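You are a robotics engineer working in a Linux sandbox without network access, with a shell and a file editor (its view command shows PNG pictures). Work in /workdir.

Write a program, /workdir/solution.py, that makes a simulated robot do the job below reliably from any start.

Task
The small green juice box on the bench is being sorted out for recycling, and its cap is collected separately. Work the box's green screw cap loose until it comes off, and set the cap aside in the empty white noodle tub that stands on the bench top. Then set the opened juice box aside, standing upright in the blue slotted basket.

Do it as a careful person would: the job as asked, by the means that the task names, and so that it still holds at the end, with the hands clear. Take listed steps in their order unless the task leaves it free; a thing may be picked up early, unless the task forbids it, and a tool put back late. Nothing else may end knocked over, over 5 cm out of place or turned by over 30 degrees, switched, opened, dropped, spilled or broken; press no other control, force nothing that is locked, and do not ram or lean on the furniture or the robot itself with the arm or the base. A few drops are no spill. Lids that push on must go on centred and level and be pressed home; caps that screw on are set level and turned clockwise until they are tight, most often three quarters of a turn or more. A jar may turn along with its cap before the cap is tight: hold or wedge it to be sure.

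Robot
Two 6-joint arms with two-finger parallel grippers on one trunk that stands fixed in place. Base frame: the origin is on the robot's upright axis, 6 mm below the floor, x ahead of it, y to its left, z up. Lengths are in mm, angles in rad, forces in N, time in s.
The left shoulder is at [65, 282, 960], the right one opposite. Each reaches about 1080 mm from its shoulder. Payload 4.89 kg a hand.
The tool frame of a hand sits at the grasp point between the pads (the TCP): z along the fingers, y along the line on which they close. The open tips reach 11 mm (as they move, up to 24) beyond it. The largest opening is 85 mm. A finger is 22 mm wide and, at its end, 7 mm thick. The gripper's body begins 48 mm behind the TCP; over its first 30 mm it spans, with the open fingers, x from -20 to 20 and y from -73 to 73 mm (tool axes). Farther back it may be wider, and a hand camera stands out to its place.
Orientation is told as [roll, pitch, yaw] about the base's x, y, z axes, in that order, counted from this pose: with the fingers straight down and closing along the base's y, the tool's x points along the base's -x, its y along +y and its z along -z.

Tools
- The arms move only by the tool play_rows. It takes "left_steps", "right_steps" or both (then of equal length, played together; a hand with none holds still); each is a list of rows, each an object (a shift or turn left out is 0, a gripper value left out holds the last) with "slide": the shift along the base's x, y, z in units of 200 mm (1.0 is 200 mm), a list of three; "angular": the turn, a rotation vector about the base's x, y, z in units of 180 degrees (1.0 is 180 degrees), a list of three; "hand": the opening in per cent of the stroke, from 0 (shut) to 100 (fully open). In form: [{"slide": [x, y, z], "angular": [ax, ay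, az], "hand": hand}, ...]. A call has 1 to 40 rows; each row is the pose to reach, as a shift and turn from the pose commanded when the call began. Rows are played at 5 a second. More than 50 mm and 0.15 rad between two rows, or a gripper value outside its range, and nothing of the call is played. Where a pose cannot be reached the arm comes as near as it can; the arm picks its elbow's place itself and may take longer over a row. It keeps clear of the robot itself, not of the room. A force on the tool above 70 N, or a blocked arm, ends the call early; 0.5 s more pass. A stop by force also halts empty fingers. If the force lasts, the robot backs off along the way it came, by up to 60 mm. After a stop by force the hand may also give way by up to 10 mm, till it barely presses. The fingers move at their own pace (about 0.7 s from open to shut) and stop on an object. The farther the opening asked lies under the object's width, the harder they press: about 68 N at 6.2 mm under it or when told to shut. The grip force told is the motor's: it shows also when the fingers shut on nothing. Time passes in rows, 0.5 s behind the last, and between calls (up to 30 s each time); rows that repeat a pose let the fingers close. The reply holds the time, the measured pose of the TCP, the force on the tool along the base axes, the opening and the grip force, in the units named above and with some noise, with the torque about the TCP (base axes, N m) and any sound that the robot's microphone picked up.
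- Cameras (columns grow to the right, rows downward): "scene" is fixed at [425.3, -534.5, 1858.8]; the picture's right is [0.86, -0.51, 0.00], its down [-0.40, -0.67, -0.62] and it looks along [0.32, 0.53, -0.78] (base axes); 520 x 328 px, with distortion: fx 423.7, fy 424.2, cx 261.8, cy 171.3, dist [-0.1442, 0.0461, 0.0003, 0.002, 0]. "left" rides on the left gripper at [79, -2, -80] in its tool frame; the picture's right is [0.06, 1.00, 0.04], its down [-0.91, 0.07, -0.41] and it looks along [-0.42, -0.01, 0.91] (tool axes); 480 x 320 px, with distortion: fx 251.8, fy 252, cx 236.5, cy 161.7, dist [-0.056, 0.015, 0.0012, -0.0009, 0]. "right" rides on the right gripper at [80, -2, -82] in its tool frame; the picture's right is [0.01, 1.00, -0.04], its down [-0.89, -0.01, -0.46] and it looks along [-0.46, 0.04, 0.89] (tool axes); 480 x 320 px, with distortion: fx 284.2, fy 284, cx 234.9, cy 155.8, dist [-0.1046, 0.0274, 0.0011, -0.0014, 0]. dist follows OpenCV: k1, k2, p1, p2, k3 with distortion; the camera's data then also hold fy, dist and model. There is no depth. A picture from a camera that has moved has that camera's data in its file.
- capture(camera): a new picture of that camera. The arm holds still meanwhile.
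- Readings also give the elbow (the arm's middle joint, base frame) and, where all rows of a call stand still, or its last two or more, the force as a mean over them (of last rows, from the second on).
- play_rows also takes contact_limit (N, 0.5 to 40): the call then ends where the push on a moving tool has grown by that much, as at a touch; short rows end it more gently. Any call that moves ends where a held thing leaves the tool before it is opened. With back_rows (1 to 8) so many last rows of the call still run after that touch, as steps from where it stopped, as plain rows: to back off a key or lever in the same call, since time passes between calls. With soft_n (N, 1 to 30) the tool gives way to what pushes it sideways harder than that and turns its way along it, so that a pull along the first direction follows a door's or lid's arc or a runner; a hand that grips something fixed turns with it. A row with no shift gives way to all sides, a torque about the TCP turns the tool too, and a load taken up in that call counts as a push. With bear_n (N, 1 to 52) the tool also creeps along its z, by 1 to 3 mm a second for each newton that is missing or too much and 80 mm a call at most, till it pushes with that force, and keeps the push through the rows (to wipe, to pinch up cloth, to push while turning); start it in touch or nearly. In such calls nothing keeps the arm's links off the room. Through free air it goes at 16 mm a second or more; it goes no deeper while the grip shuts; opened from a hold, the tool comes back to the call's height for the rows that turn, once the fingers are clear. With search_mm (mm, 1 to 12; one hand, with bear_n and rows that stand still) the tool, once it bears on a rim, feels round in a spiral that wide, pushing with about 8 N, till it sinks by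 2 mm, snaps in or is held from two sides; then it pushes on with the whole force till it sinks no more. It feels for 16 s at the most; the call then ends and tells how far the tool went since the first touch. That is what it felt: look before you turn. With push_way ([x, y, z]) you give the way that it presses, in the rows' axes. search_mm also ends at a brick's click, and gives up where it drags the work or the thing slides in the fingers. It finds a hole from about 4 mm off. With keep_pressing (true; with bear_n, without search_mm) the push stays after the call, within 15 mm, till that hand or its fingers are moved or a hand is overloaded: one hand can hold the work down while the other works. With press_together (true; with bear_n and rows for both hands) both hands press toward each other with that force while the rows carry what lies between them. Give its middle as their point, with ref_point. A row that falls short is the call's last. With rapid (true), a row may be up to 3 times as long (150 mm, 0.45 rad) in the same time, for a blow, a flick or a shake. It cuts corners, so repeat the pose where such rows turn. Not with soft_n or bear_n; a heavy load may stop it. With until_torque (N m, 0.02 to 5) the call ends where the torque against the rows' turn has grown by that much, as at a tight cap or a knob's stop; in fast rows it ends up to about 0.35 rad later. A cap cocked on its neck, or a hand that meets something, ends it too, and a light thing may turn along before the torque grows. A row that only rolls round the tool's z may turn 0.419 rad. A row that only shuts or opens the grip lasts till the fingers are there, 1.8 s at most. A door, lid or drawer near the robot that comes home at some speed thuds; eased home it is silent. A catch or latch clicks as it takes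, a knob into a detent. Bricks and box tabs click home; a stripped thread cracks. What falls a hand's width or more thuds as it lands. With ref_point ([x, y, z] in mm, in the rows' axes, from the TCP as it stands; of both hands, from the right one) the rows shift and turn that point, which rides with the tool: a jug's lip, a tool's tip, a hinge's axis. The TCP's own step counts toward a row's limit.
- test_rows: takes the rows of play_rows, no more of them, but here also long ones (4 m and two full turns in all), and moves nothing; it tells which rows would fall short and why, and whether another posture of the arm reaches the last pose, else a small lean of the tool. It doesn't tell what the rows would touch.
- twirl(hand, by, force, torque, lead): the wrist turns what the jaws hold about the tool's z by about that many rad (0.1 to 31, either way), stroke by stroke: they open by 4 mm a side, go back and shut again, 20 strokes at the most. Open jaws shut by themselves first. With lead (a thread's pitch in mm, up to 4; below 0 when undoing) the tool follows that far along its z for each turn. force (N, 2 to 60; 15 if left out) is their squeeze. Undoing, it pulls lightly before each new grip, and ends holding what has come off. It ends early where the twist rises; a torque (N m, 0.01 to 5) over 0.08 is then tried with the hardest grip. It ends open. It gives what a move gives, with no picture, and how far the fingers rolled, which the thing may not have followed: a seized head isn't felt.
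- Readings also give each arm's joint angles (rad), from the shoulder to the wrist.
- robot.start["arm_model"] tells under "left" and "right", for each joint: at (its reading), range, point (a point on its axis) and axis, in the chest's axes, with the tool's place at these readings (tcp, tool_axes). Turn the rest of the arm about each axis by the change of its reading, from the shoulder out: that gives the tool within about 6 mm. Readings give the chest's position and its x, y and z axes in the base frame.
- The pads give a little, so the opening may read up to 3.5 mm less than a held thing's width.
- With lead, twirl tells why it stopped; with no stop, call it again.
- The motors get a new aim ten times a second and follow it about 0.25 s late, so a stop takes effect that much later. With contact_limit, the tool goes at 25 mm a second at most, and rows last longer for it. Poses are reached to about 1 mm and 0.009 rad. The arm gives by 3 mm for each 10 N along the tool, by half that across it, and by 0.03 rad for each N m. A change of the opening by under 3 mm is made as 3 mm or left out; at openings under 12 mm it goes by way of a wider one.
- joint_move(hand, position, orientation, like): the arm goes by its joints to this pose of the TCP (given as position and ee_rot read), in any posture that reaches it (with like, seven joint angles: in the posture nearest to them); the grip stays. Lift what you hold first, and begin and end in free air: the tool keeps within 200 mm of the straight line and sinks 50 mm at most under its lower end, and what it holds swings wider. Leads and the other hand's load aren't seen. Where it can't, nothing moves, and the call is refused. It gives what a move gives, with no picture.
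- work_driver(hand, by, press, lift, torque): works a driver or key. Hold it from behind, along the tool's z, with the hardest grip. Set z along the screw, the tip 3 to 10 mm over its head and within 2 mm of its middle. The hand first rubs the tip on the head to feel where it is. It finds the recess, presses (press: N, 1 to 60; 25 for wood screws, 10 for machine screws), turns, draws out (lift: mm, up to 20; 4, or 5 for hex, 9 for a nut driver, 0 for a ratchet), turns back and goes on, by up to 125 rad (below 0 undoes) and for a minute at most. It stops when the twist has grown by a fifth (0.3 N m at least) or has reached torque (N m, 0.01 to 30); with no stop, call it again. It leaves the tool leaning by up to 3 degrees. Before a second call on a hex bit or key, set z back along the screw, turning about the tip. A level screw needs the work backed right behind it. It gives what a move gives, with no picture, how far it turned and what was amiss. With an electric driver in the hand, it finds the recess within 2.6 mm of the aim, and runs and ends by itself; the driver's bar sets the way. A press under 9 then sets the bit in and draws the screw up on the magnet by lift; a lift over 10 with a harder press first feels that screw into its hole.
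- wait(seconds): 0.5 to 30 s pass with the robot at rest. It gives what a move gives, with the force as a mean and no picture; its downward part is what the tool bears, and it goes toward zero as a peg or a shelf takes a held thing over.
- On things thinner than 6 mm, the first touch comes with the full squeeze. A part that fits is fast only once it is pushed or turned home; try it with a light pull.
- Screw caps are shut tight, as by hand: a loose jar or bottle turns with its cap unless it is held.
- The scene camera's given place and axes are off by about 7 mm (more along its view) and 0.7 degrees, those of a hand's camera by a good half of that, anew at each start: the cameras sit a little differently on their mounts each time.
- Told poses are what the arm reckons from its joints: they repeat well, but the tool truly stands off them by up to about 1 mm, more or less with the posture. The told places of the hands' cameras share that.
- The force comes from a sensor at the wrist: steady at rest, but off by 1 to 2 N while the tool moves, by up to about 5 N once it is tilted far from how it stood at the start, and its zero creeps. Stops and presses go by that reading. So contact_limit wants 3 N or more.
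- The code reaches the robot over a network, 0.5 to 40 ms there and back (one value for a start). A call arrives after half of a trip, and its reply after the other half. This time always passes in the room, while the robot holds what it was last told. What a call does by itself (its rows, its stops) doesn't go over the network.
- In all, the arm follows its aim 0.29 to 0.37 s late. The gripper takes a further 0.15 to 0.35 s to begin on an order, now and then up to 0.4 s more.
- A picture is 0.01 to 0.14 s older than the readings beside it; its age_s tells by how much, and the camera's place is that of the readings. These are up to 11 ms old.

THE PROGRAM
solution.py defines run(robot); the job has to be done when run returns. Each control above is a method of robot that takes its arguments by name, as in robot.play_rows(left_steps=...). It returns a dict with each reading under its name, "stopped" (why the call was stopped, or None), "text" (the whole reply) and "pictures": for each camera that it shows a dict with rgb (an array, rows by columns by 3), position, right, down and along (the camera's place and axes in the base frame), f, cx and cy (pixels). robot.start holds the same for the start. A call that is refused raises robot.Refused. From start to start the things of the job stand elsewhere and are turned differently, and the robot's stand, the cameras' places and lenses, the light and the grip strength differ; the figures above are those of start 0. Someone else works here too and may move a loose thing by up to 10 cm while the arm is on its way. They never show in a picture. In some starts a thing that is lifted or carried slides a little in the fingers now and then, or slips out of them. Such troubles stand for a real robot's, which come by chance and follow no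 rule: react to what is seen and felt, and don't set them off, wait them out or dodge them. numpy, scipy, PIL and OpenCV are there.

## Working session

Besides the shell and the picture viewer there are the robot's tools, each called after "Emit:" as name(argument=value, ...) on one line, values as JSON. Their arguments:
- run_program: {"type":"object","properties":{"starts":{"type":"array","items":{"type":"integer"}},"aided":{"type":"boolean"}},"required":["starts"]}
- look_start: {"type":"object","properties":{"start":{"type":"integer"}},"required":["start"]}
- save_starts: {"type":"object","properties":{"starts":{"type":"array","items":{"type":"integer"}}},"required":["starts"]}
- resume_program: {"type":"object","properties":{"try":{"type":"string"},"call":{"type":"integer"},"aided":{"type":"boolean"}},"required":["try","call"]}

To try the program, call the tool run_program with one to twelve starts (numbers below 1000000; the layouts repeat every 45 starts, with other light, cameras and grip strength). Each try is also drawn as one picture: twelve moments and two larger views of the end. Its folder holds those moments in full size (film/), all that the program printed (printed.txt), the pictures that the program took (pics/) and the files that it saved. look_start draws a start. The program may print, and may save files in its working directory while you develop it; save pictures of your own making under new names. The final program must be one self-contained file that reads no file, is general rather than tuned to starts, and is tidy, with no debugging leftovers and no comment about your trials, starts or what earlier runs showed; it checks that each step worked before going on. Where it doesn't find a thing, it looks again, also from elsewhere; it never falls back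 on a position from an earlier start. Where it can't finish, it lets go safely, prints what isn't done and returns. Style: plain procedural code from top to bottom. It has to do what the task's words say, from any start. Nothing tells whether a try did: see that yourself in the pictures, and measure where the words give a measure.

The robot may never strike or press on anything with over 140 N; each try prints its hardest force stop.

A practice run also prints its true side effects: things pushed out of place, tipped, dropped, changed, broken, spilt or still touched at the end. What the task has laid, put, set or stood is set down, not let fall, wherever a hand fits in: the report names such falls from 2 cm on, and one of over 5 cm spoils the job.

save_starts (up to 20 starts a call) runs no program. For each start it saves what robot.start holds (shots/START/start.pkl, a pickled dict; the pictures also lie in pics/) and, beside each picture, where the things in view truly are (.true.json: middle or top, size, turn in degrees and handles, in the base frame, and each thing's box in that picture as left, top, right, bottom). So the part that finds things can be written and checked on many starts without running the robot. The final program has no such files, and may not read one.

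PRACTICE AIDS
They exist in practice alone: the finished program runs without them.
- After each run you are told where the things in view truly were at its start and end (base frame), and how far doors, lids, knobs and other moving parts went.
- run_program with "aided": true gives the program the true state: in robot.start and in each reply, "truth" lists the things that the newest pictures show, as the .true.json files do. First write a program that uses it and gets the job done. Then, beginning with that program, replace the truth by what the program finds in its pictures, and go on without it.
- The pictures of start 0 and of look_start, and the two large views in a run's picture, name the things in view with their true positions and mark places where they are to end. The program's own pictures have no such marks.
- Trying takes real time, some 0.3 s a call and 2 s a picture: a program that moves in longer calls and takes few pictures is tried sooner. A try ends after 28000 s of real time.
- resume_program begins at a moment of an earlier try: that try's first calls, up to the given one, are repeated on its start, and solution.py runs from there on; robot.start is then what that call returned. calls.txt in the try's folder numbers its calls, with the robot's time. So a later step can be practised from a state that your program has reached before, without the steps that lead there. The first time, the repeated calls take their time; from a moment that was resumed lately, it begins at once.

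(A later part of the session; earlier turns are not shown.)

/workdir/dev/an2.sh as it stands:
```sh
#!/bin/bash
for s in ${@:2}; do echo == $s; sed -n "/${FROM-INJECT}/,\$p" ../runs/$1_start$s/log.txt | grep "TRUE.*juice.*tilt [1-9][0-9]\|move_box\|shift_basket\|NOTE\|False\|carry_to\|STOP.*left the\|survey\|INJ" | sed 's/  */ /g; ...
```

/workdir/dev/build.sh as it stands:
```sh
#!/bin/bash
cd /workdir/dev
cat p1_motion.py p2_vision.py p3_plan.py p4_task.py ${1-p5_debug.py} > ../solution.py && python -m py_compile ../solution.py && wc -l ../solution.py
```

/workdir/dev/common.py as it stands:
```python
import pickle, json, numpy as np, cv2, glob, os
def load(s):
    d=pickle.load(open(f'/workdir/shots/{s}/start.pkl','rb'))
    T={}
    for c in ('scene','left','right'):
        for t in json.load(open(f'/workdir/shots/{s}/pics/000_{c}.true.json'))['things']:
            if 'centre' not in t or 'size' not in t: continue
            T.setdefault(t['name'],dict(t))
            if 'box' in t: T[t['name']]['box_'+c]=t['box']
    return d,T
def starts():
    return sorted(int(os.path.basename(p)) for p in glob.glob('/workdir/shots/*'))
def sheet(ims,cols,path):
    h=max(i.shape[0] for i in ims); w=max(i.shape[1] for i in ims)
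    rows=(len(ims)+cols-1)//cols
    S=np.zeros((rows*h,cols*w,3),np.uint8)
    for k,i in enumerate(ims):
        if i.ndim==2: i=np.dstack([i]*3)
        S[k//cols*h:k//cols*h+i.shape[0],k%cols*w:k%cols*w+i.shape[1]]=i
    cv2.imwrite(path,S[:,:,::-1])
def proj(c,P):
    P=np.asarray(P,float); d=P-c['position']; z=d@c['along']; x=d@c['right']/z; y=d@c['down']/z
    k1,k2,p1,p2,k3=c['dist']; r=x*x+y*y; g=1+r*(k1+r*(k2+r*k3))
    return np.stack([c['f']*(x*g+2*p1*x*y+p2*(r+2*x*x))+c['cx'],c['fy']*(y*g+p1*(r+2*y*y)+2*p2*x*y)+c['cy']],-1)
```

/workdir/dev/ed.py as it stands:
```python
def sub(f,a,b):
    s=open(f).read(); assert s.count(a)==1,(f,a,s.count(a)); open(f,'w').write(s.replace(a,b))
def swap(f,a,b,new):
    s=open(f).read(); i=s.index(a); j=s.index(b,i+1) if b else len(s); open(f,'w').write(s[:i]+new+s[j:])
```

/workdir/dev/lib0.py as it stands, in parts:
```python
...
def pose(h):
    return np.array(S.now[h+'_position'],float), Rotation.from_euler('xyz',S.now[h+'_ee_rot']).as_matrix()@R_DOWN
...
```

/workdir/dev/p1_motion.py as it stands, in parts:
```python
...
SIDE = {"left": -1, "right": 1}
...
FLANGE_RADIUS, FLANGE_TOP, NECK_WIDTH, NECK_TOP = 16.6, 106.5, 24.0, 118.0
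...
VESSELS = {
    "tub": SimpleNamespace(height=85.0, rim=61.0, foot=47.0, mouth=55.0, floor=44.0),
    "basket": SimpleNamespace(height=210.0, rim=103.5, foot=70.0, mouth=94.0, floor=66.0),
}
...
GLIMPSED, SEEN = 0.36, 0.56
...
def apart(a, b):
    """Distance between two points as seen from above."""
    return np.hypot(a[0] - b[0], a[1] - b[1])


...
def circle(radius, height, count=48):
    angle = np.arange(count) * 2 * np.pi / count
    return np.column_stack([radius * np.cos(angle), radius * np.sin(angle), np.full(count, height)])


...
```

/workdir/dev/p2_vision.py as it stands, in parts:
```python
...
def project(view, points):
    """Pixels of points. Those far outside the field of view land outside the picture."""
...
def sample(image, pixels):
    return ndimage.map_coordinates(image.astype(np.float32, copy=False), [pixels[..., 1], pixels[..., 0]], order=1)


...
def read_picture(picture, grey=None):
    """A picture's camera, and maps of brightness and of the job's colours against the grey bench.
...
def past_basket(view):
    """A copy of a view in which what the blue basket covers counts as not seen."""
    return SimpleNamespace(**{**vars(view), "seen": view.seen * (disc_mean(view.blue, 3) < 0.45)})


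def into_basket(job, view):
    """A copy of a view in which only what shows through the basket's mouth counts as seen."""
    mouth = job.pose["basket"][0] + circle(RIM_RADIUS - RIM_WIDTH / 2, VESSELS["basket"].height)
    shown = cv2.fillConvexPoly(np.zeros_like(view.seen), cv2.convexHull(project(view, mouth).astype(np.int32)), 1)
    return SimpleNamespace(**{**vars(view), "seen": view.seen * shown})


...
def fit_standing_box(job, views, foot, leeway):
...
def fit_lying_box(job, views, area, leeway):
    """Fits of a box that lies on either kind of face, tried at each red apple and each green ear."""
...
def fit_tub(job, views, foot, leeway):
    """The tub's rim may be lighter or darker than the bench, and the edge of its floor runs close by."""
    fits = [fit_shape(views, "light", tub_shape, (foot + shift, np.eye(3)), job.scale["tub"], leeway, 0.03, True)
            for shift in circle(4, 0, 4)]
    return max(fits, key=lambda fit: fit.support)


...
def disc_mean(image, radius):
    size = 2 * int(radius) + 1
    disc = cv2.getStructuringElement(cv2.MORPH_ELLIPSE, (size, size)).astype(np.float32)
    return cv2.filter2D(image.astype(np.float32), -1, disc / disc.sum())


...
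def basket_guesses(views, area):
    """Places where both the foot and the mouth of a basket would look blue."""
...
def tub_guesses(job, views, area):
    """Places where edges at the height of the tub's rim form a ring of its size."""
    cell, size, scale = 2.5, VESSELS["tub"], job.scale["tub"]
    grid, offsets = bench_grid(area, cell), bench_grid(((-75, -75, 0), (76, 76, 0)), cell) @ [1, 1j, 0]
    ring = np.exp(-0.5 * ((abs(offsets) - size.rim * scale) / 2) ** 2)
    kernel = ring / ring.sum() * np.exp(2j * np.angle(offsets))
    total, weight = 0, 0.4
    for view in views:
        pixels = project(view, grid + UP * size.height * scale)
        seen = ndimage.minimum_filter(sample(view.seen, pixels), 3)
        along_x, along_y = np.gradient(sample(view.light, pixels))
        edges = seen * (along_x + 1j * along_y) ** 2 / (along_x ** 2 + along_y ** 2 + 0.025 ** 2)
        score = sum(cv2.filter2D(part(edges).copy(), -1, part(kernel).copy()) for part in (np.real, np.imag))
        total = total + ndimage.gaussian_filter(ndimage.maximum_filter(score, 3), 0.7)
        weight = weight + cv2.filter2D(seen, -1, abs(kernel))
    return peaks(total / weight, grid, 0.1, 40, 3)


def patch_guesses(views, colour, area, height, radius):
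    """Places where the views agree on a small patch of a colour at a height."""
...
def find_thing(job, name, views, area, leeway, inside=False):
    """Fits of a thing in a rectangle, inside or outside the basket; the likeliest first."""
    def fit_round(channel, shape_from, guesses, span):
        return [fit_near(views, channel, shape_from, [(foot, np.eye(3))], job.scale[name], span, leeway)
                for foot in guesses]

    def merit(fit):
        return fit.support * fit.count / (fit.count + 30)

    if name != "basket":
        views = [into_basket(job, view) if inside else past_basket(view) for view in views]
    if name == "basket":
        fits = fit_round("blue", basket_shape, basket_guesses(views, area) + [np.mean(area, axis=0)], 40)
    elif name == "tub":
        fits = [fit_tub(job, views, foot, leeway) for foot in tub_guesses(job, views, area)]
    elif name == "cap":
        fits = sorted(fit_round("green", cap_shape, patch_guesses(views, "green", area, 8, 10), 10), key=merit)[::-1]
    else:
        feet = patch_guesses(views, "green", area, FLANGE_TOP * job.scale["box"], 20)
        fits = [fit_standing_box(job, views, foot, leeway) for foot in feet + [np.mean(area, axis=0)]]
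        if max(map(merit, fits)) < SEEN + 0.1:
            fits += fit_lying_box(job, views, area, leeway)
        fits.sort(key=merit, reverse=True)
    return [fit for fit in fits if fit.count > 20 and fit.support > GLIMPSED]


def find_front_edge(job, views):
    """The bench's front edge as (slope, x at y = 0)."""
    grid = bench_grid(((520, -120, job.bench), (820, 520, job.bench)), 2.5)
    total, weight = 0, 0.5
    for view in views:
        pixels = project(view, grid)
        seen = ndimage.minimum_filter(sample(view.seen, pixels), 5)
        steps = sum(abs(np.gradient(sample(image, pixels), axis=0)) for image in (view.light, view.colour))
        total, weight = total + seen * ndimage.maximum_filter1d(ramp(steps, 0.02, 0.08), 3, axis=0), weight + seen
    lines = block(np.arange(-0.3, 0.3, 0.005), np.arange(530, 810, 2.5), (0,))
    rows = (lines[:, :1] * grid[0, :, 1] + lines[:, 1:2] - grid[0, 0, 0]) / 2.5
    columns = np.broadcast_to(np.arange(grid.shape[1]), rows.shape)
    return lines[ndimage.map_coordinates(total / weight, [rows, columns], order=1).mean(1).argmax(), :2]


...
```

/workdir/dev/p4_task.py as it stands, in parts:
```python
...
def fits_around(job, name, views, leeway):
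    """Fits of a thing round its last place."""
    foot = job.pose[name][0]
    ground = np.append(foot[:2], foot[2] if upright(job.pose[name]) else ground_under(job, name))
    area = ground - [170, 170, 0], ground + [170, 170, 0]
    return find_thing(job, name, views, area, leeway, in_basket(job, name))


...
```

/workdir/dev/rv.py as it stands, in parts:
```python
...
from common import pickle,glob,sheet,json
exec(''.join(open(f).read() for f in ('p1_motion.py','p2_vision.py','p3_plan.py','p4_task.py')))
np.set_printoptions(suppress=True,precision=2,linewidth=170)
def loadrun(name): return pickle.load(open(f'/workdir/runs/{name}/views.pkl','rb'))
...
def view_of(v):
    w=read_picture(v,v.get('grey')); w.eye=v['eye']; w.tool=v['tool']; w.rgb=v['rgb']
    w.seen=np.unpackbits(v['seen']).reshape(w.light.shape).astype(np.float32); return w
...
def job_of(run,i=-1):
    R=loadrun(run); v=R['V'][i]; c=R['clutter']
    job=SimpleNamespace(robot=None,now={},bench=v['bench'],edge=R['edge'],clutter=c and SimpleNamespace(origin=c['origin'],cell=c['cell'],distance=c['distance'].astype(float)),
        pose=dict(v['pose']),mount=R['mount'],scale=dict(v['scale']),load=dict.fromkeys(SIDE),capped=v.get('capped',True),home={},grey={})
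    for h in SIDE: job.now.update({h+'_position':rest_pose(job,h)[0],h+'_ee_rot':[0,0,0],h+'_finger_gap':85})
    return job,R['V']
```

```bash
cd /workdir/dev && sed -n '/open_box/,$p' ../runs/034_start466/log.txt | grep -v "travel.*True" | sed 's/  */ /g; s/play_rows stopped//; s/; the commanded.*//' | cut -c1-160 | grep -v "find_thing.*box\|seize\|let_go" | head -90
```

```text
42s #42 open_box -> True
 42s #42 make_workable -> True
 42s #42 locate box (left,right) -> True
 45s #48 plan_better_place -> None
 45s #48 locate basket (right) -> True
 88s #58 find_thing -> [fit<[882.3 13.9 766.6] az0 ln0 x0> s0.990 sup0.97 n267] basket[v14,v15] all [(0.97, 267), (0.97, 267), (0.1, 317)]
 88s #58 plan_basket_shift -> [-65. 0. 0.]
 88s #58 plan_better_place -> None
 88s #58 plan_better_place -> (left,<[866.9 163.5 902. ] az-58 ln10 x122>,26.9,60,<[788.8 225. 759.4] az0 ln0 x44>)
 88s #58 plan_pinch [-65. 0. 0.] -> (left,<[788.2 13.9 970.7] az0 ln8 x90>)
 88s #58 shift_basket [-65. 0. 0.] -> None
 88s #58 plan_pinch [-65. 0. 0.] -> (left,<[788.2 13.9 970.7] az0 ln8 x90>)
 130s #67 approach left <[788.2 13.9 970.7] az0 ln8 x90> -> True | at [788.2 13.8 970.1] gap 36.8 sq 0.0 F [-0.3, 0.0, 0.6]
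 133s #68 close_on left 12.0 22 -> True | at [788.4 13.8 970.3] gap 11.6 sq 22.7 F [-0.5, 0.0, -0.1]
 145s #75 locate basket (right) -> True
 TRUE v16 waste basket [817.0, 10.0, 869.0] z[764.0, 975.0] yaw 13.0 tilt 0
 157s #85 find_thing -> [fit<[818.2 10.6 765.1] az0 ln0 x0> s0.993 sup0.97 n266] basket[v16,v17] all [(0.97, 266), (0.97, 266), (0.1, 318)]
 157s #85 locate box (left,right) -> True
 168s #95 plan_better_place -> None
 168s #95 locate basket (right) -> True
 200s #105 find_thing -> [fit<[818.3 10.5 765.1] az0 ln0 x0> s0.993 sup0.97 n267] basket[v20,v21] all [(0.97, 267), (0.97, 267), (0.1, 317)]
 200s #105 plan_basket_shift -> [-79.9 -29.1 0. ]
 200s #105 plan_better_place -> None
 200s #105 plan_better_place -> None
 200s #105 plan_better_place -> None
 200s #105 plan_better_place -> None
 200s #105 plan_better_place -> None
 200s #105 plan_better_place -> None
 200s #105 plan_better_place -> None
 200s #105 plan_better_place -> (left,<[867.6 161.6 900.5] az0 ln0 x172>,27.0,60,<[765. 200. 759.4] az0 ln0 x19>)
 200s #105 plan_pinch [-79.9 -29.1 0. ] -> (left,<[729.6 -21.8 969.7] az20 ln8 x110>)
 200s #105 shift_basket [-79.9 -29.1 0. ] -> None
 200s #105 plan_pinch [-79.9 -29.1 0. ] -> (left,<[729.6 -21.8 969.7] az20 ln8 x110>)
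 242s #114 approach left <[729.6 -21.8 969.7] az20 ln8 x110> -> True | at [729.8 -21.4 969.7] gap 36.0 sq 0.1 F [-0.2, -0.2, 0.7]
 244s #115 close_on left 12.0 22 -> True | at [729.8 -21.5 969.6] gap 12.0 sq 34.3 F [0.3, -0.3, 2.1]
 258s #123 locate basket (right) -> True
 TRUE v22 waste basket [741.0, -24.0, 869.0] z[764.0, 975.0] yaw 10.0 tilt 0
 267s #131 find_thing -> [fit<[740.5 -21.6 766.1] az0 ln0 x-0> s0.993 sup0.94 n264] basket[v22,v23] all [(0.94, 264), (0.94, 264), (0.09, 306)]
 267s #131 locate box (left,right) -> True
 276s #139 plan_better_place -> (left,<[868.2 162.6 900.1] az0 ln0 x172>,27.1,60,<[766.2 175. 759.4] az0 ln0 x-6>)
 276s #139 move_box left <[868.2 162.6 900.1] az0 ln0 x172> 27.1 60 <[766.2 175. 759.4] az0 ln0 x-6> -> None
 276s #139 take left box <[868.2 162.6 900.1] az0 ln0 x172> 27.1 18 60 -> True
 282s #141 still_there box left -> True
 285s #144 approach left <[867.5 162.8 900.1] az0 ln0 x172> -> True | at [867.4 163. 900.1] gap 44.8 sq 0.1 F [-0.8, 0.1, 0.4]
 288s #145 close_on left 27.1 22 -> True | at [867.4 162.9 900.2] gap 26.8 sq 30.9 F [-0.8, -0.4, 0.7]
 296s #151 touch_down left <[765.9 175.1 895.8] az-13 ln0 x122> -> 4.5 | at [766.3 175.4 900.3] gap 26.8 sq 30.7 F [-0.5, -0.3, -1.4]
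 STOP #152  in row 10 (left hand): the force on the tool changed by as much as was asked
 303s #155 locate box (left,right) -> True
 TRUE v27 juice box [766.0, 174.0, 823.0] z[764.0, 882.0] yaw -6.0 tilt 0
 TRUE v27 lid [766.0, 174.0, 880.0] z[875.0, 886.0] yaw -6.0 tilt 0
 306s #161 unscrew_cap -> True
 308s #163 still_there box left -> True
 314s #167 still_there box left -> True
 314s #168 approach right <[756.1 175.5 821.4] az-6 ln62 x174> -> True | at [756.7 175.8 822.6] gap 67.2 sq 0.1 F [-0.4, -1.3, 1.0]
 318s #169 close_on right 36.6 16 -> True | at [756.5 175.8 822.6] gap 35.6 sq 28.8 F [-0.2, -0.8, 1.3]
 325s #174 approach left <[766.6 174.4 899.1] az0 ln0 x51> -> True | at [766.1 174.3 899.2] gap 42.0 sq 0.1 F [-0.3, 0.1, 0.8]
 327s #175 twirl_off <[766.6 174.4 899.1] az0 ln0 x51> -> True | at [766.3 175.8 924.2] gap 26.8 sq 53.4 F [-0.4, 0.4, 0.1]| at [756.2 176. 822.6] gap 35.6 sq 2
 STOP #176 twirl it has come off its thread and is still held -6.283 1.035
358s #180 stow_cap -> False
 358s #180 lay_cap -> False
 372s #184 still_there tub left -> False
 TRUE v31 juice box [766.0, 175.0, 823.0] z[764.0, 882.0] yaw -5.0 tilt 0
 TRUE v31 lid [868.0, 64.0, 907.0] z[898.0, 917.0] yaw -156.0 tilt 12
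 372s #185 find_thing -> [fit<[786.1 30.3 759.4] az0 ln0 x0> s0.996 sup0.63 n81] tub[v31] all [(0.63, 81), (0.14, 86), (0.1, 40)]
 372s #185 locate tub (left) -> False
 TRUE v32 lid [742.0, 85.0, 980.0] z[966.0, 994.0] yaw 132.0 tilt 30
 TRUE v32 waste basket [724.0, -38.0, 869.0] z[764.0, 975.0] yaw 18.0 tilt 0
 TRUE v33 lid [763.0, -18.0, 980.0] z[966.0, 994.0] yaw 132.0 tilt 30
 TRUE v33 waste basket [723.0, -45.0, 869.0] z[764.0, 975.0] yaw 19.0 tilt 0
 380s #191 find_thing -> [fit<[ 627.9 -129. 758.4] az0 ln0 x-0> s0.999 sup0.48 n78] tub[v32,v33] all [(0.63, 83), (0.48, 78), (0.46, 47)]
 380s #191 travel left <[694.2 128.6 928.7] az-71 ln45 x-71> -> False | at [ 694.9 128.2 1008. ] gap 0.0 sq 34.3 F [0.3, 0.5, 1.0]
 STOP #195  in row 33 (left hand): the held thing left the tool
 NOTE #195 heard thud
 TRUE v34 lid [630.0, 27.0, 770.0] z[764.0, 775.0] yaw -164.0 tilt 0
 401s #204 find_thing -> [fit<[700.1 -16.3 756.9] az0 ln0 x-0> s1.000 sup0.64 n116] tub[v35,v36] all [(0.64, 116), (0.54, 47), (0.46, 34)]
 407s #210 find_thing -> [fit<[630.8 13.8 755.1] az0 ln0 x0> s0.998 sup0.61 n162] tub[v37,v38] all [(0.64, 132), (0.61, 162), (0.57, 133)]
 412s #216 find_thing -> [fit<[690.7 -29.3 753. ] az0 ln0 x-0> s0.997 sup0.67 n114] tub[v39,v40] all [(0.67, 114), (0.6, 24), (0.59, 47)]
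 419s #222 find_thing -> [fit<[675.3 53.1 749.6] az0 ln0 x0> s0.997 sup0.65 n121] tub[v41,v42] all [(0.65, 121), (0.59, 125), (0.58, 80)]
 424s #225 locate cap -> True
 436s #233 find_thing -> [fit<[631.6 28.4 761.3] az0 ln0 x0> s0.993 sup0.96 n86] cap[v43,v44] all [(0.96, 86), (0.96, 86)]
 440s #239 find_thing -> [fit<[630.9 27.6 762.3] az0 ln0 x-0> s0.995 sup0.98 n89] cap[v45,v46] all [(0.98, 89), (0.27, 45), (0.26, 71)]
440s #239 free_hands -> True
440s #239 restore_basket -> True
 440s #239 shift_basket [141.7 35.5 0. ] -> None
 440s #239 plan_pinch [141.7 35.5 0. ] -> (left,<[647.6 -38. 970.7] az10 ln8 x100>)
 448s #244 approach left <[647.6 -38. 970.7] az10 ln8 x100> -> False | at [ 644.2 -38.9 1001.6] gap 36.0 sq 0.0 F [-0.3, -0.4, 0.7]
 STOP #245  in row 6 (left hand): the force on the tool changed by as much as was asked
 455s #250 locate basket (right) -> True
 463s #258 find_thing -> [fit<[721.9 -44. 766.6] az0 ln0 x0> s0.995 sup0.91 n264] basket[v47,v48] all [(0.91, 264), (0.91, 264), (0.1, 304)]
 463s #258 shift_basket [160.3 57.9 0. ] -> None
```

```bash
cd /workdir/dev && sed -n '1,/open_box/p' ../runs/034_start466/log.txt | grep -v "travel.*True" | sed 's/  */ /g' | cut -c1-170; python rv.py 034_start466:0,1,2,3,4,5,6,8,9
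```

```text
0s #0 survey [basket,tub,box] -> True
 TRUE v0 juice box [867.0, 162.0, 823.0] z[764.0, 882.0] yaw 44.0 tilt 0
 TRUE v0 noodle tub [690.0, 354.0, 807.0] z[764.0, 850.0] yaw 88.0 tilt 0
 TRUE v0 waste basket [881.0, 13.0, 869.0] z[764.0, 975.0] yaw 14.0 tilt 0
 TRUE v0 lid [867.0, 162.0, 880.0] z[875.0, 886.0] yaw 44.0 tilt 0
 18s #20 find_thing -> [fit<[881.6 14.2 768.5] az0 ln0 x0> s0.986 sup0.67 n653] basket[v0,v1,v2,v3,v4,v5] all [(0.67, 653), (0.14, 624), (0.08, 591)]
 18s #20 find_thing -> [fit<[871.1 34.7 767.1] az0 ln0 x0> s1.004 sup0.77 n79] tub[v0,v1,v2,v3,v4,v5] all [(0.79, 371), (0.77, 79), (0.54, 47)]
 18s #20 find_thing -> [fit<[867.4 162. 767.2] az0 ln0 x43> s0.985 sup0.71 n279] box[v0,v1,v2,v3,v4,v5] all [(0.71, 279), (0.35, 315), (0.23, 94), (0.23, 35)]
18s #20 locate tub (left) -> True
 34s #30 find_thing -> [fit<[924.8 -76.9 764. ] az0 ln0 x0> s0.999 sup0.65 n230] tub[v6,v7] all [(0.71, 89), (0.65, 230), (0.59, 192)]
 38s #36 find_thing -> [fit<[879.3 14.5 764. ] az0 ln0 x-0> s1.000 sup0.98 n21] tub[v8,v9] all [(0.98, 21), (0.83, 68), (0.63, 72)]
 42s #42 find_thing -> [fit<[866.4 50.7 759.4] az0 ln0 x0> s0.996 sup0.61 n145] tub[v10,v11] all [(0.61, 145), (0.6, 224), (0.56, 205)]
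42s #42 open_box -> True
```

View /workdir/view/b.png

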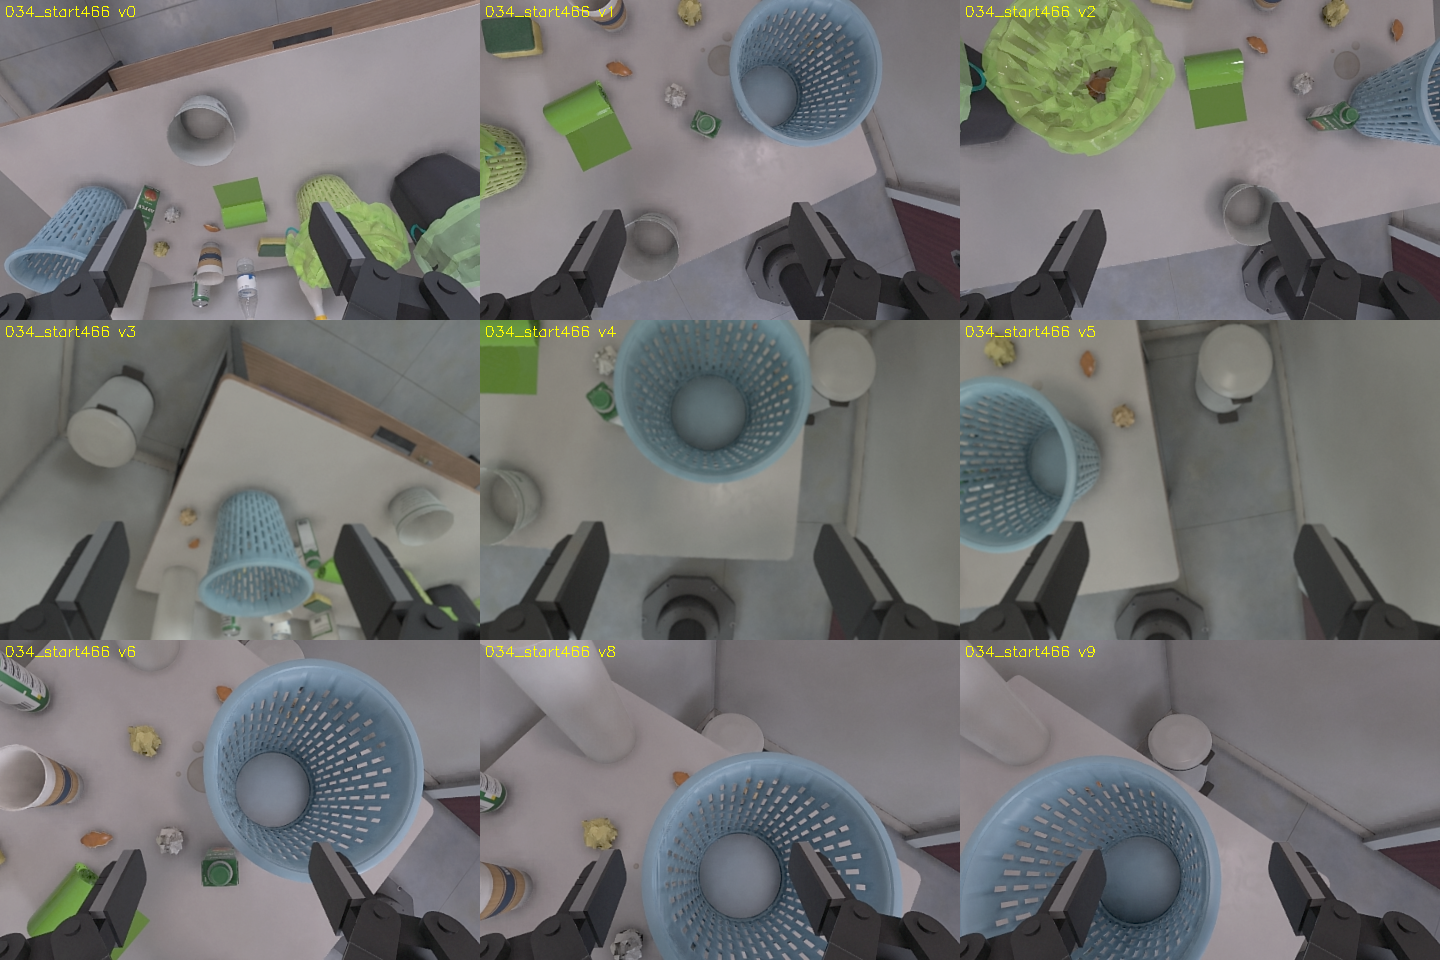

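```bash
cd /workdir/dev && cat > t9.py <<'EOF'
from rv import *
import re,os
from multiprocessing import Pool
_pk=peaks
S=[]
def peaks(score,grid,least,spacing,count):
    r=_pk(score,grid,least,spacing,count+2); S[:]=[score[np.unravel_index(np.linalg.norm(grid-p,axis=-1).argmin(),score.shape)] for p in r]; return r
def feats(job,vs,fit):
    pts=np.vstack([circle(r,85,n) for r,n in ((15,8),(30,16),(45,24))])+fit.pose[0]
    c=np.concatenate([sample(v.colour,project(v,pts))[sample(v.seen,project(v,pts))>.9] for v in vs])
    return np.mean(c>.2) if len(c) else 1, np.mean(np.minimum(c,.5)) if len(c) else 1
def one(run):
    out=[]
    try: job,V=job_of(run,6)
    except Exception: return out
    ts=[t for v in V[:8] for t in v['truth'] or [] if t['name']=='noodle tub']; t=min(ts,key=lambda t:t['centre'][1])['centre']
    for v in V[:12]:
        if v.get('grey') is None and V.index(v) if False else 0: pass
    job.scale['tub']=1.
    for ids in ((0,1,2,3,4,5),(6,7)):
        vs=[view_of(V[i]) for i in ids]
        f=V[6]['pose']['tub'][0]
        area=((600,-380,job.bench),(1200,760,job.bench)) if len(ids)>2 else (f-[170,170,0],f+[170,170,0])
        ms=vs if RAW else [past_basket(v) for v in vs]
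        G=tub_guesses(job,ms,area)
        for g,s in zip(G,list(S)):
            fit=fit_tub(job,ms,g,(20,20,4,0,.015))
            out.append((run,len(ids),apart(fit.pose[0],t),s,fit.support,fit.count,*feats(job,vs,fit),apart(fit.pose[0],job.pose['basket'][0]),*fit.pose[0][:2]))
    return out
RAW=int(sys.argv[1])
seen=set(); runs=[]
for d in sorted(glob.glob('/workdir/runs/0*/views.pkl'))[::-1]:
    r=d.split('/')[-2]; s=r.split('start')[1]
    if s not in seen and int(r[:3])>=16: seen.add(s); runs.append(r)
with Pool(2) as p: res=sum(p.map(one,runs),[])
pickle.dump(res,open('/tmp/tub.pkl','wb'))
print(len(runs))
for n in (6,2):
    for name,sel in (('true',lambda r:r[2]<6),('false',lambda r:r[2]>=6 and r[8]>130),('basket',lambda r:r[2]>=6 and r[8]<=130)):
        e=np.array([r[2:8] for r in res if r[1]==n and sel(r)])
        if len(e): print(n,name,len(e)); print(np.percentile(e,[0,5,50,95,100],axis=0).T[1:])
EOF
time python t9.py 0
```

```text
61
real	0m10.501s
user	0m18.083s
sys	0m1.469s
```

```bash
cd /workdir/dev && sed -i 's/^S=\[\]$/S=[]\nimport rv/; s/^def feats/rv.peaks=peaks\ndef feats/' t9.py && python t9.py 0; python t9.py 1
```

```text
61
6 true 58
[[  0.39   0.43   0.54   0.62   0.66]
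 [  0.59   0.63   0.71   0.86   0.9 ]
 [258.   267.7  413.5  505.45 521.  ]
 [  0.     0.     0.     0.     0.  ]
 [  0.02   0.03   0.05   0.07   0.08]]
6 false 78
[[  0.19   0.21   0.24   0.34   0.56]
 [  0.3    0.34   0.53   0.79   0.95]
 [  5.    23.95 134.   343.75 439.  ]
 [  0.     0.     0.19   1.     1.  ]
 [  0.01   0.02   0.1    1.     1.  ]]
6 basket 169
[[  0.2    0.22   0.29   0.4    0.46]
 [  0.39   0.48   0.64   0.8    0.9 ]
 [ 13.    28.4   80.   191.6  259.  ]
 [  0.67   0.76   0.94   1.     1.  ]
 [  0.2    0.24   0.28   0.33   0.35]]
2 true 60
[[  0.48   0.49   0.57   0.62   0.63]
 [  0.73   0.78   0.88   0.92   0.94]
 [266.   268.   290.5  300.   300.  ]
 [  0.     0.     0.     0.     0.  ]
 [  0.02   0.03   0.05   0.08   0.09]]
2 false 237
[[  0.12   0.15   0.18   0.25   0.35]
 [  0.13   0.19   0.3    0.64   1.  ]
 [  5.    45.2  158.   300.   300.  ]
 [  0.     0.     0.     1.     1.  ]
 [  0.01   0.03   0.06   1.     1.  ]]
2 basket 8
[[  0.16   0.16   0.21   0.37   0.43]
 [  0.37   0.42   0.57   0.94   0.96]
 [ 12.    15.15  67.   108.1  120.  ]
 [  0.39   0.43   0.66   1.     1.  ]
 [  0.17   0.18   0.24   1.     1.  ]]
61
6 true 58
[[  0.39   0.43   0.54   0.62   0.66]
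 [  0.59   0.63   0.71   0.86   0.9 ]
 [258.   267.7  413.5  505.45 521.  ]
 [  0.     0.     0.     0.     0.  ]
 [  0.02   0.03   0.05   0.07   0.08]]
6 false 245
[[  0.16   0.17   0.21   0.29   0.56]
 [  0.22   0.29   0.48   0.77   0.98]
 [  5.    18.   144.   436.8  517.  ]
 [  0.     0.     0.17   1.     1.  ]
 [  0.     0.02   0.1    0.9    1.  ]]
6 basket 2
[[  0.16   0.17   0.19   0.21   0.21]
 [  0.5    0.5    0.56   0.61   0.61]
 [457.   458.05 467.5  476.95 478.  ]
 [  0.66   0.67   0.81   0.95   0.97]
 [  0.2    0.21   0.24   0.27   0.27]]
2 true 60
[[  0.48   0.49   0.57   0.62   0.63]
 [  0.73   0.78   0.88   0.92   0.94]
 [266.   268.   290.5  300.   300.  ]
 [  0.     0.     0.     0.     0.  ]
 [  0.02   0.03   0.05   0.08   0.09]]
2 false 236
[[  0.12   0.15   0.18   0.25   0.35]
 [  0.13   0.19   0.3    0.64   1.  ]
 [  5.    45.   158.5  300.   300.  ]
 [  0.     0.     0.     1.     1.  ]
 [  0.01   0.03   0.06   1.     1.  ]]
2 basket 9
[[  0.15   0.15   0.18   0.24   0.24]
 [  0.42   0.46   0.57   0.84   0.96]
 [ 12.    15.6  256.   272.8  276.  ]
 [  0.43   0.45   0.81   1.     1.  ]
 [  0.21   0.21   0.28   1.     1.  ]]
```

```bash
cd /workdir/dev && python - <<'EOF'
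import pickle,numpy as np
res=pickle.load(open('/tmp/tub.pkl','rb'))
for r in res:
    if r[2]>=6 and r[3]>.27: print(r[0],r[1],np.round(r[2:],2).tolist())
EOF
cat > t10.py <<'EOF'
from rv import *
import rv,re,os
_pk=peaks
S=[]
def peaks(score,grid,least,spacing,count):
    r=_pk(score,grid,0.1,spacing,count); S[:]=[score[np.unravel_index(np.linalg.norm(grid-p,axis=-1).argmin(),score.shape)] for p in r]; return r
rv.peaks=peaks
seen=set(); out=[]
for d in sorted(glob.glob('/workdir/runs/0*/views.pkl'))[::-1]:
    r=d.split('/')[-2]; s=r.split('start')[1]
    if (s in seen and r[:3]!='031') or int(r[:3])<17 or s=='466': continue
    seen.add(s)
    for m in re.finditer(r'tub\[v(\d+)\]',open(d.replace('views.pkl','log.txt')).read()):
        i=int(m[1]); job,V=job_of(r,i)
        t=min([t for v in V[:i+1] for t in v['truth'] or [] if t['name']=='noodle tub'],key=lambda t:t['centre'][1])['centre']
        fits=fits_around(job,'tub',[view_of(V[i])],(20,20,0,0,0))
        out.append((S[0],S[1] if len(S)>1 else 0,apart(fits[0].pose[0],t) if fits else 99,fits[0].support if fits else 0,fits[0].count if fits else 0))
print(len(out)); print(np.percentile(out,[0,5,50,95,100],axis=0).T)
EOF
python t10.py
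```

```text
034_start469 6 [7.88, 0.56, 0.68, 438.0, 0.0, 0.06, 595.04, 858.35, 486.14]
034_start469 2 [147.22, 0.35, 0.61, 140.0, 0.97, 0.45, 611.84, 1001.97, 487.68]
034_start464 6 [950.4, 0.3, 0.47, 220.0, 0.0, 0.02, 307.47, 1018.04, -323.76]
034_start464 2 [172.26, 0.29, 0.59, 113.0, 0.44, 0.23, 684.55, 886.81, 636.27]
033_start456 6 [6.84, 0.44, 0.73, 296.0, 0.0, 0.07, 554.77, 856.32, 550.3]
033_start456 6 [842.16, 0.27, 0.49, 112.0, 0.0, 0.04, 318.13, 1133.86, -247.24]
033_start453 6 [770.88, 0.3, 0.47, 93.0, 0.0, 0.01, 282.84, 1164.02, -246.79]
032_start33 6 [804.38, 0.3, 0.45, 259.0, 0.01, 0.02, 301.61, 1051.83, -321.73]
032_start22 6 [915.93, 0.3, 0.52, 212.0, 0.0, 0.04, 331.42, 1042.75, -317.59]
032_start22 6 [887.89, 0.28, 0.5, 48.0, 0.0, 0.02, 318.85, 1155.21, -231.1]
032_start21 2 [194.05, 0.34, 0.74, 42.0, 1.0, 1.0, 668.73, 928.84, 634.65]
027_start24 6 [402.46, 0.29, 0.67, 51.0, 0.0, 0.07, 838.15, 1108.38, 709.69]
027_start18 6 [934.24, 0.33, 0.5, 213.0, 0.0, 0.04, 356.1, 1027.26, -297.67]
027_start18 6 [349.42, 0.27, 0.47, 60.0, 1.0, 0.5, 676.42, 1109.99, 654.52]
027_start12 2 [175.95, 0.29, 0.64, 93.0, 1.0, 0.41, 582.05, 962.1, 478.1]
026_start14 2 [173.82, 0.28, 0.59, 121.0, 0.17, 0.13, 686.13, 887.86, 638.0]
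026_start10 6 [352.26, 0.28, 0.64, 81.0, 1.0, 0.5, 709.96, 1072.83, 637.76]
025_start32 6 [433.38, 0.27, 0.63, 73.0, 0.25, 0.13, 811.49, 1109.67, 658.74]
024_start6 6 [897.67, 0.27, 0.55, 199.0, 0.01, 0.02, 347.13, 1041.53, -331.22]
020_start31 6 [648.21, 0.35, 0.56, 187.0, 0.0, 0.02, 332.14, 1066.38, -287.4]
020_start26 6 [6.61, 0.56, 0.78, 439.0, 0.0, 0.06, 268.28, 866.58, 231.65]
020_start26 6 [595.98, 0.3, 0.54, 215.0, 0.0, 0.05, 327.89, 1063.82, -329.04]
018_start34 6 [297.43, 0.29, 0.58, 86.0, 0.38, 0.15, 811.11, 1089.75, 621.37]
018_start34 2 [31.95, 0.27, 0.31, 259.0, 0.0, 0.03, 584.09, 876.19, 417.35]
018_start25 6 [395.2, 0.29, 0.61, 70.0, 1.0, 0.5, 753.83, 1100.1, 645.28]
70
[[  0.29   0.37   0.43   0.48   0.49]
 [  0.15   0.18   0.23   0.29   0.33]
 [  0.31   0.44   1.2    2.41   3.89]
 [  0.66   0.75   0.86   0.91   0.96]
 [ 79.   108.45 111.   113.   135.  ]]
```

```bash
cd /workdir/dev && cat > e10.py <<'EOF'
from ed import *
f='p2_vision.py'
sub(f,'''"""Places where edges at the height of the tub's rim form a ring of its size."""''','''"""Places where edges at the height of the tub's rim form a ring of its size, with no colour inside."""''')
sub(f,'''        total = total + ndimage.gaussian_filter(ndimage.maximum_filter(score, 3), 0.7)
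''','''        coloured = disc_mean(seen * (sample(view.colour, pixels) > 0.2), size.floor / cell)
        total = total + ndimage.gaussian_filter(ndimage.maximum_filter(score, 3), 0.7) - 0.4 * coloured
''')
sub(f,'return peaks(total / weight, grid, 0.1, 40, 3)','return peaks(total / weight, grid, 0.25, 40, 4)')
swap(f,'''    if name != "basket":
        views = [into''','def find_front_edge','''    if name not in VESSELS:
        views = [into_basket(job, view) if inside else past_basket(view) for view in views]
    middle = np.mean(area, axis=0)
    if name == "basket":
        fits = fit_round("blue", basket_shape, basket_guesses(views, area) + [middle], 40)
    elif name == "tub":
        fits = [fit_tub(job, views, foot, leeway) for foot in tub_guesses(job, views, area)]
    elif name == "cap":
        fits = fit_round("green", cap_shape, patch_guesses(views, "green", area, 8, 10), 10)
    else:
        feet = patch_guesses(views, "green", area, FLANGE_TOP * job.scale["box"], 20)
        fits = [fit_standing_box(job, views, foot, leeway) for foot in feet + [middle]]
        if max(map(merit, fits)) < SEEN + 0.1:
            fits += fit_lying_box(job, views, area, leeway)
    return sorted((fit for fit in fits if fit.count > 20 and fit.support > GLIMPSED), key=merit, reverse=True)


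''')
EOF
python e10.py; cat > t11.py <<'EOF'
# replay every saved search against the truth
from rv import *
import re,os,collections
from multiprocessing import Pool
NAME={'box':'juice box','tub':'noodle tub','basket':'waste basket','cap':'lid'}
mer=lambda f:f.support*f.count/(f.count+30)
def one(run):
    out=[]; R=loadrun(run); V=R['V']; C={}
    grey={h:np.median([read_picture(v).grey for v in V[:6] if v['camera']==h],axis=0) for h in SIDE}
    for i,v in enumerate(V): v['grey']=grey[v['camera']] if i>5 else None
    for m in re.finditer(r' (box|tub|basket)\[([v0-9,]+)\]',open(f'/workdir/runs/{run}/log.txt').read()):
        name=m[1]; ids=[int(x[1:]) for x in m[2].split(',')]
        if name not in sys.argv[2] or len(ids)>6: continue
        job,_=job_of(run,ids[-1]); vs=[C.setdefault(i,view_of(V[i])) for i in ids]
        ts=[t for v in V[:ids[-1]+1] for t in v['truth'] or [] if t['name']==NAME[name] and t['centre'][1]<(200 if name=='basket' else 700) and t['centre'][0]<1100]
        if not ts: continue
        t=ts[-1]['centre']
        if len(ids)>1: job.scale[name]=1.
        if len(ids)>2:
            if ids[0]==0 and name!='basket': job.bench=V[6]['bench']
            fits=find_thing(job,name,vs,((600,-380,job.bench),(1200,760,job.bench)),(20,20,15 if name=='basket' else 4,.2*(name=='box'),.015))
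        else: fits=fits_around(job,name,vs,(20,20,5*(len(ids)>1),.2*(name=='box'),.012*(len(ids)>1)))
        err=[apart(f.pose[0]+59*f.pose[1][:,2],t) for f in fits]
        good=[mer(f) for f,e in zip(fits,err) if e<12]; bad=[mer(f) for f,e in zip(fits,err) if e>=12]
        out.append((run,name+('L' if (ts[-1].get('tilt') or 0)>20 else ''),len(ids),ids[0],err[0] if fits else 999,fits[0].support if fits else 0,max(good,default=0),max(bad,default=0),max(good,default=0)-max(bad,default=0)))
    return out
seen=set(); runs=[]
for d in sorted(glob.glob('/workdir/runs/0*/views.pkl'))[::-1]:
    r=d.split('/')[-2]; s=r.split('start')[1]
    if s not in seen and int(r[:3])>=int(sys.argv[1]): seen.add(s); runs.append(r)
with Pool(2) as p: res=sum(p.map(one,runs),[])
G=collections.defaultdict(list)
for r in res:
    if r[4]<12: G[r[1:3]].append(r[4:])
for k in sorted(G):
    e=np.array(G[k]); print(k,len(e),'err',np.percentile(e[:,0],[50,100]),'sup',np.percentile(e[:,1],[0,5,50]),'false',e[:,3].max().round(2),'margin',np.percentile(e[:,4],[0,5,50]))
for r in res:
    if r[4]>=12 or r[-1]<.1: print(r[:4],np.round(r[4:],2))
EOF
time python t11.py 17 box,tub,basket
```

```text
('basket', 1) 54 err [1.39 2.71] sup [0.78 0.84 0.97] false 0.0 margin [0.6  0.65 0.74]
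('basket', 2) 149 err [1.59 4.94] sup [0.89 0.91 0.98] false 0.0 margin [0.8  0.82 0.88]
('basket', 6) 63 err [1.54 5.34] sup [0.59 0.6  0.71] false 0.0 margin [0.57 0.58 0.68]
('box', 1) 288 err [1.08 6.51] sup [0.54 0.69 0.83] false 0.46 margin [0.11 0.34 0.69]
('box', 2) 249 err [1.19 4.31] sup [0.64 0.73 0.85] false 0.41 margin [0.2  0.61 0.76]
('box', 6) 61 err [1.87 4.82] sup [0.46 0.5  0.64] false 0.34 margin [0.17 0.21 0.58]
('boxL', 1) 47 err [ 2.03 10.64] sup [0.42 0.46 0.7 ] false 0.72 margin [0.05 0.09 0.38]
('boxL', 2) 91 err [1.45 7.37] sup [0.56 0.63 0.93] false 0.81 margin [0.06 0.09 0.63]
('boxL', 6) 2 err [3.88 5.78] sup [0.58 0.58 0.62] false 0.28 margin [0.31 0.32 0.43]
('tub', 1) 58 err [1.18 2.72] sup [0.71 0.76 0.86] false 0.37 margin [0.3  0.37 0.67]
('tub', 2) 60 err [1.69 3.26] sup [0.73 0.77 0.88] false 0.5 margin [0.33 0.51 0.78]
('tub', 6) 61 err [2.94 7.88] sup [0.59 0.63 0.72] false 0.49 margin [0.14 0.24 0.65]
('034_start469', 'boxL', 2, 34) [1.22 0.97 0.87 0.78 0.09]
('034_start469', 'boxL', 1, 36) [0.46 0.86 0.72 0.67 0.05]
('034_start466', 'tub', 2, 6) [999   0   0   0   0]
('034_start466', 'tub', 2, 8) [999   0   0   0   0]
('034_start466', 'tub', 2, 10) [999   0   0   0   0]
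('034_start466', 'tub', 1, 31) [999   0   0   0   0]
('034_start466', 'tub', 2, 32) [999   0   0   0   0]
('034_start466', 'tub', 2, 35) [999   0   0   0   0]
('034_start466', 'tub', 2, 37) [999   0   0   0   0]
('034_start466', 'tub', 2, 39) [295.07   0.59   0.     0.36  -0.36]
('034_start466', 'tub', 2, 41) [999   0   0   0   0]
('027_start24', 'boxL', 2, 29) [0.55 0.99 0.89 0.81 0.09]
('027_start24', 'boxL', 2, 31) [0.32 0.98 0.89 0.8  0.09]
('027_start24', 'boxL', 1, 33) [0.99 0.85 0.71 0.61 0.09]
('027_start24', 'boxL', 2, 34) [1.34 0.95 0.86 0.8  0.06]
('027_start20', 'boxL', 2, 27) [999   0   0   0   0]
('027_start20', 'boxL', 2, 29) [999   0   0   0   0]
('027_start20', 'boxL', 6, 31) [999   0   0   0   0]
('026_start9', 'boxL', 2, 27) [220.07   0.37   0.     0.27  -0.27]
('026_start9', 'boxL', 2, 29) [999   0   0   0   0]
('026_start14', 'basketL', 2, 25) [999   0   0   0   0]
('026_start14', 'basketL', 6, 27) [999   0   0   0   0]
('025_start5', 'boxL', 2, 23) [1.26 0.88 0.79 0.71 0.08]
('025_start5', 'boxL', 2, 25) [1.28 0.83 0.75 0.67 0.09]
('025_start5', 'boxL', 1, 27) [1.22 0.91 0.76 0.68 0.09]
('025_start5', 'boxL', 2, 52) [999   0   0   0   0]
('025_start3', 'boxL', 2, 24) [2.04 0.98 0.88 0.79 0.08]
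('025_start3', 'boxL', 2, 29) [15.64  0.91  0.65  0.81 -0.16]
('025_start3', 'boxL', 2, 31) [1.06 0.98 0.89 0.79 0.1 ]
('025_start3', 'boxL', 2, 48) [1.74 0.97 0.88 0.78 0.09]
('025_start28', 'boxL', 1, 33) [77.97  0.51  0.    0.29 -0.29]
('024_start6', 'boxL', 2, 26) [0.93 0.99 0.88 0.8  0.09]
('024_start6', 'boxL', 2, 28) [2.73 0.99 0.89 0.8  0.09]
('024_start6', 'boxL', 2, 34) [2.81 0.99 0.89 0.8  0.09]
('024_start23', 'boxL', 1, 30) [1.73 0.89 0.74 0.68 0.06]
real	6m17.671s
user	12m14.489s
sys	0m4.491s
```

```bash
cd /workdir/dev && ./build.sh; FROM=open_box N=30 ./an2.sh 034 469
```

```text
1624 ../solution.py
== 469
 38s #36 move_box left <[697.9 214.2 895. ] az0 ln0 x172> 27.1 60 <[786. 200. 760.5] az0 ln0 x64> -> None
 183s #115 carry_to_basket 36.6 -> False
 214s #144 carry_to_basket 36.5 -> False
 217s #149 travel right <[ 808.5 99.1 1092.6] az64 ln22 x63> -> False | at [ 808.3 99.6 1077.9] gap 28.9 sq 0.1 F [-0.1, 0.4, 0.2]
 STOP #151  in row 10 (right hand): the held thing left the tool
 NOTE #151 heard thud
 TRUE v30 juice box [881.0, 156.0, 783.0] z[758.0, 807.0] yaw -135.0 tilt 91
 242s #174 move_box left <[880.3 154.2 799.5] az0 ln0 x-147> 37.2 60 <[888.9 125. 780.4] az180 ln90 x-0> -> None
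 TRUE v37 juice box [830.0, 124.0, 783.0] z[758.0, 807.0] yaw 2.0 tilt 91
 307s #206 move_box left <[833.5 123.7 799.5] az-0 ln30 x180> 37.1 60 <[880.5 100. 760.5] az0 ln0 x100> -> None
 332s #218 travel left <[877.5 119.3 872.9] az-80 ln60 x-80> -> False | at [850.1 122.1 886.4] gap 29.2 sq 0.0 F [-0.5, 1.4, 0.0]
 STOP #220  in row 11 (left hand): the held thing left the tool
 TRUE v40 juice box [847.0, 94.0, 783.0] z[758.0, 807.0] yaw 28.0 tilt 91
 354s #239 move_box left <[850.4 95. 799.5] az23 ln30 x-157> 37.2 60 <[880.5 100. 760.5] az0 ln0 x100> -> None
 STOP #253  in row 9 (left hand): the held thing left the tool
 TRUE v45 juice box [858.0, 98.0, 783.0] z[758.0, 807.0] yaw 20.0 tilt 91
 399s #270 move_box left <[861.1 98.8 799.5] az23 ln30 x-157> 37.1 60 <[880.5 100. 760.5] az0 ln0 x100> -> None
 474s #308 carry_to_basket 46.6 -> True
```

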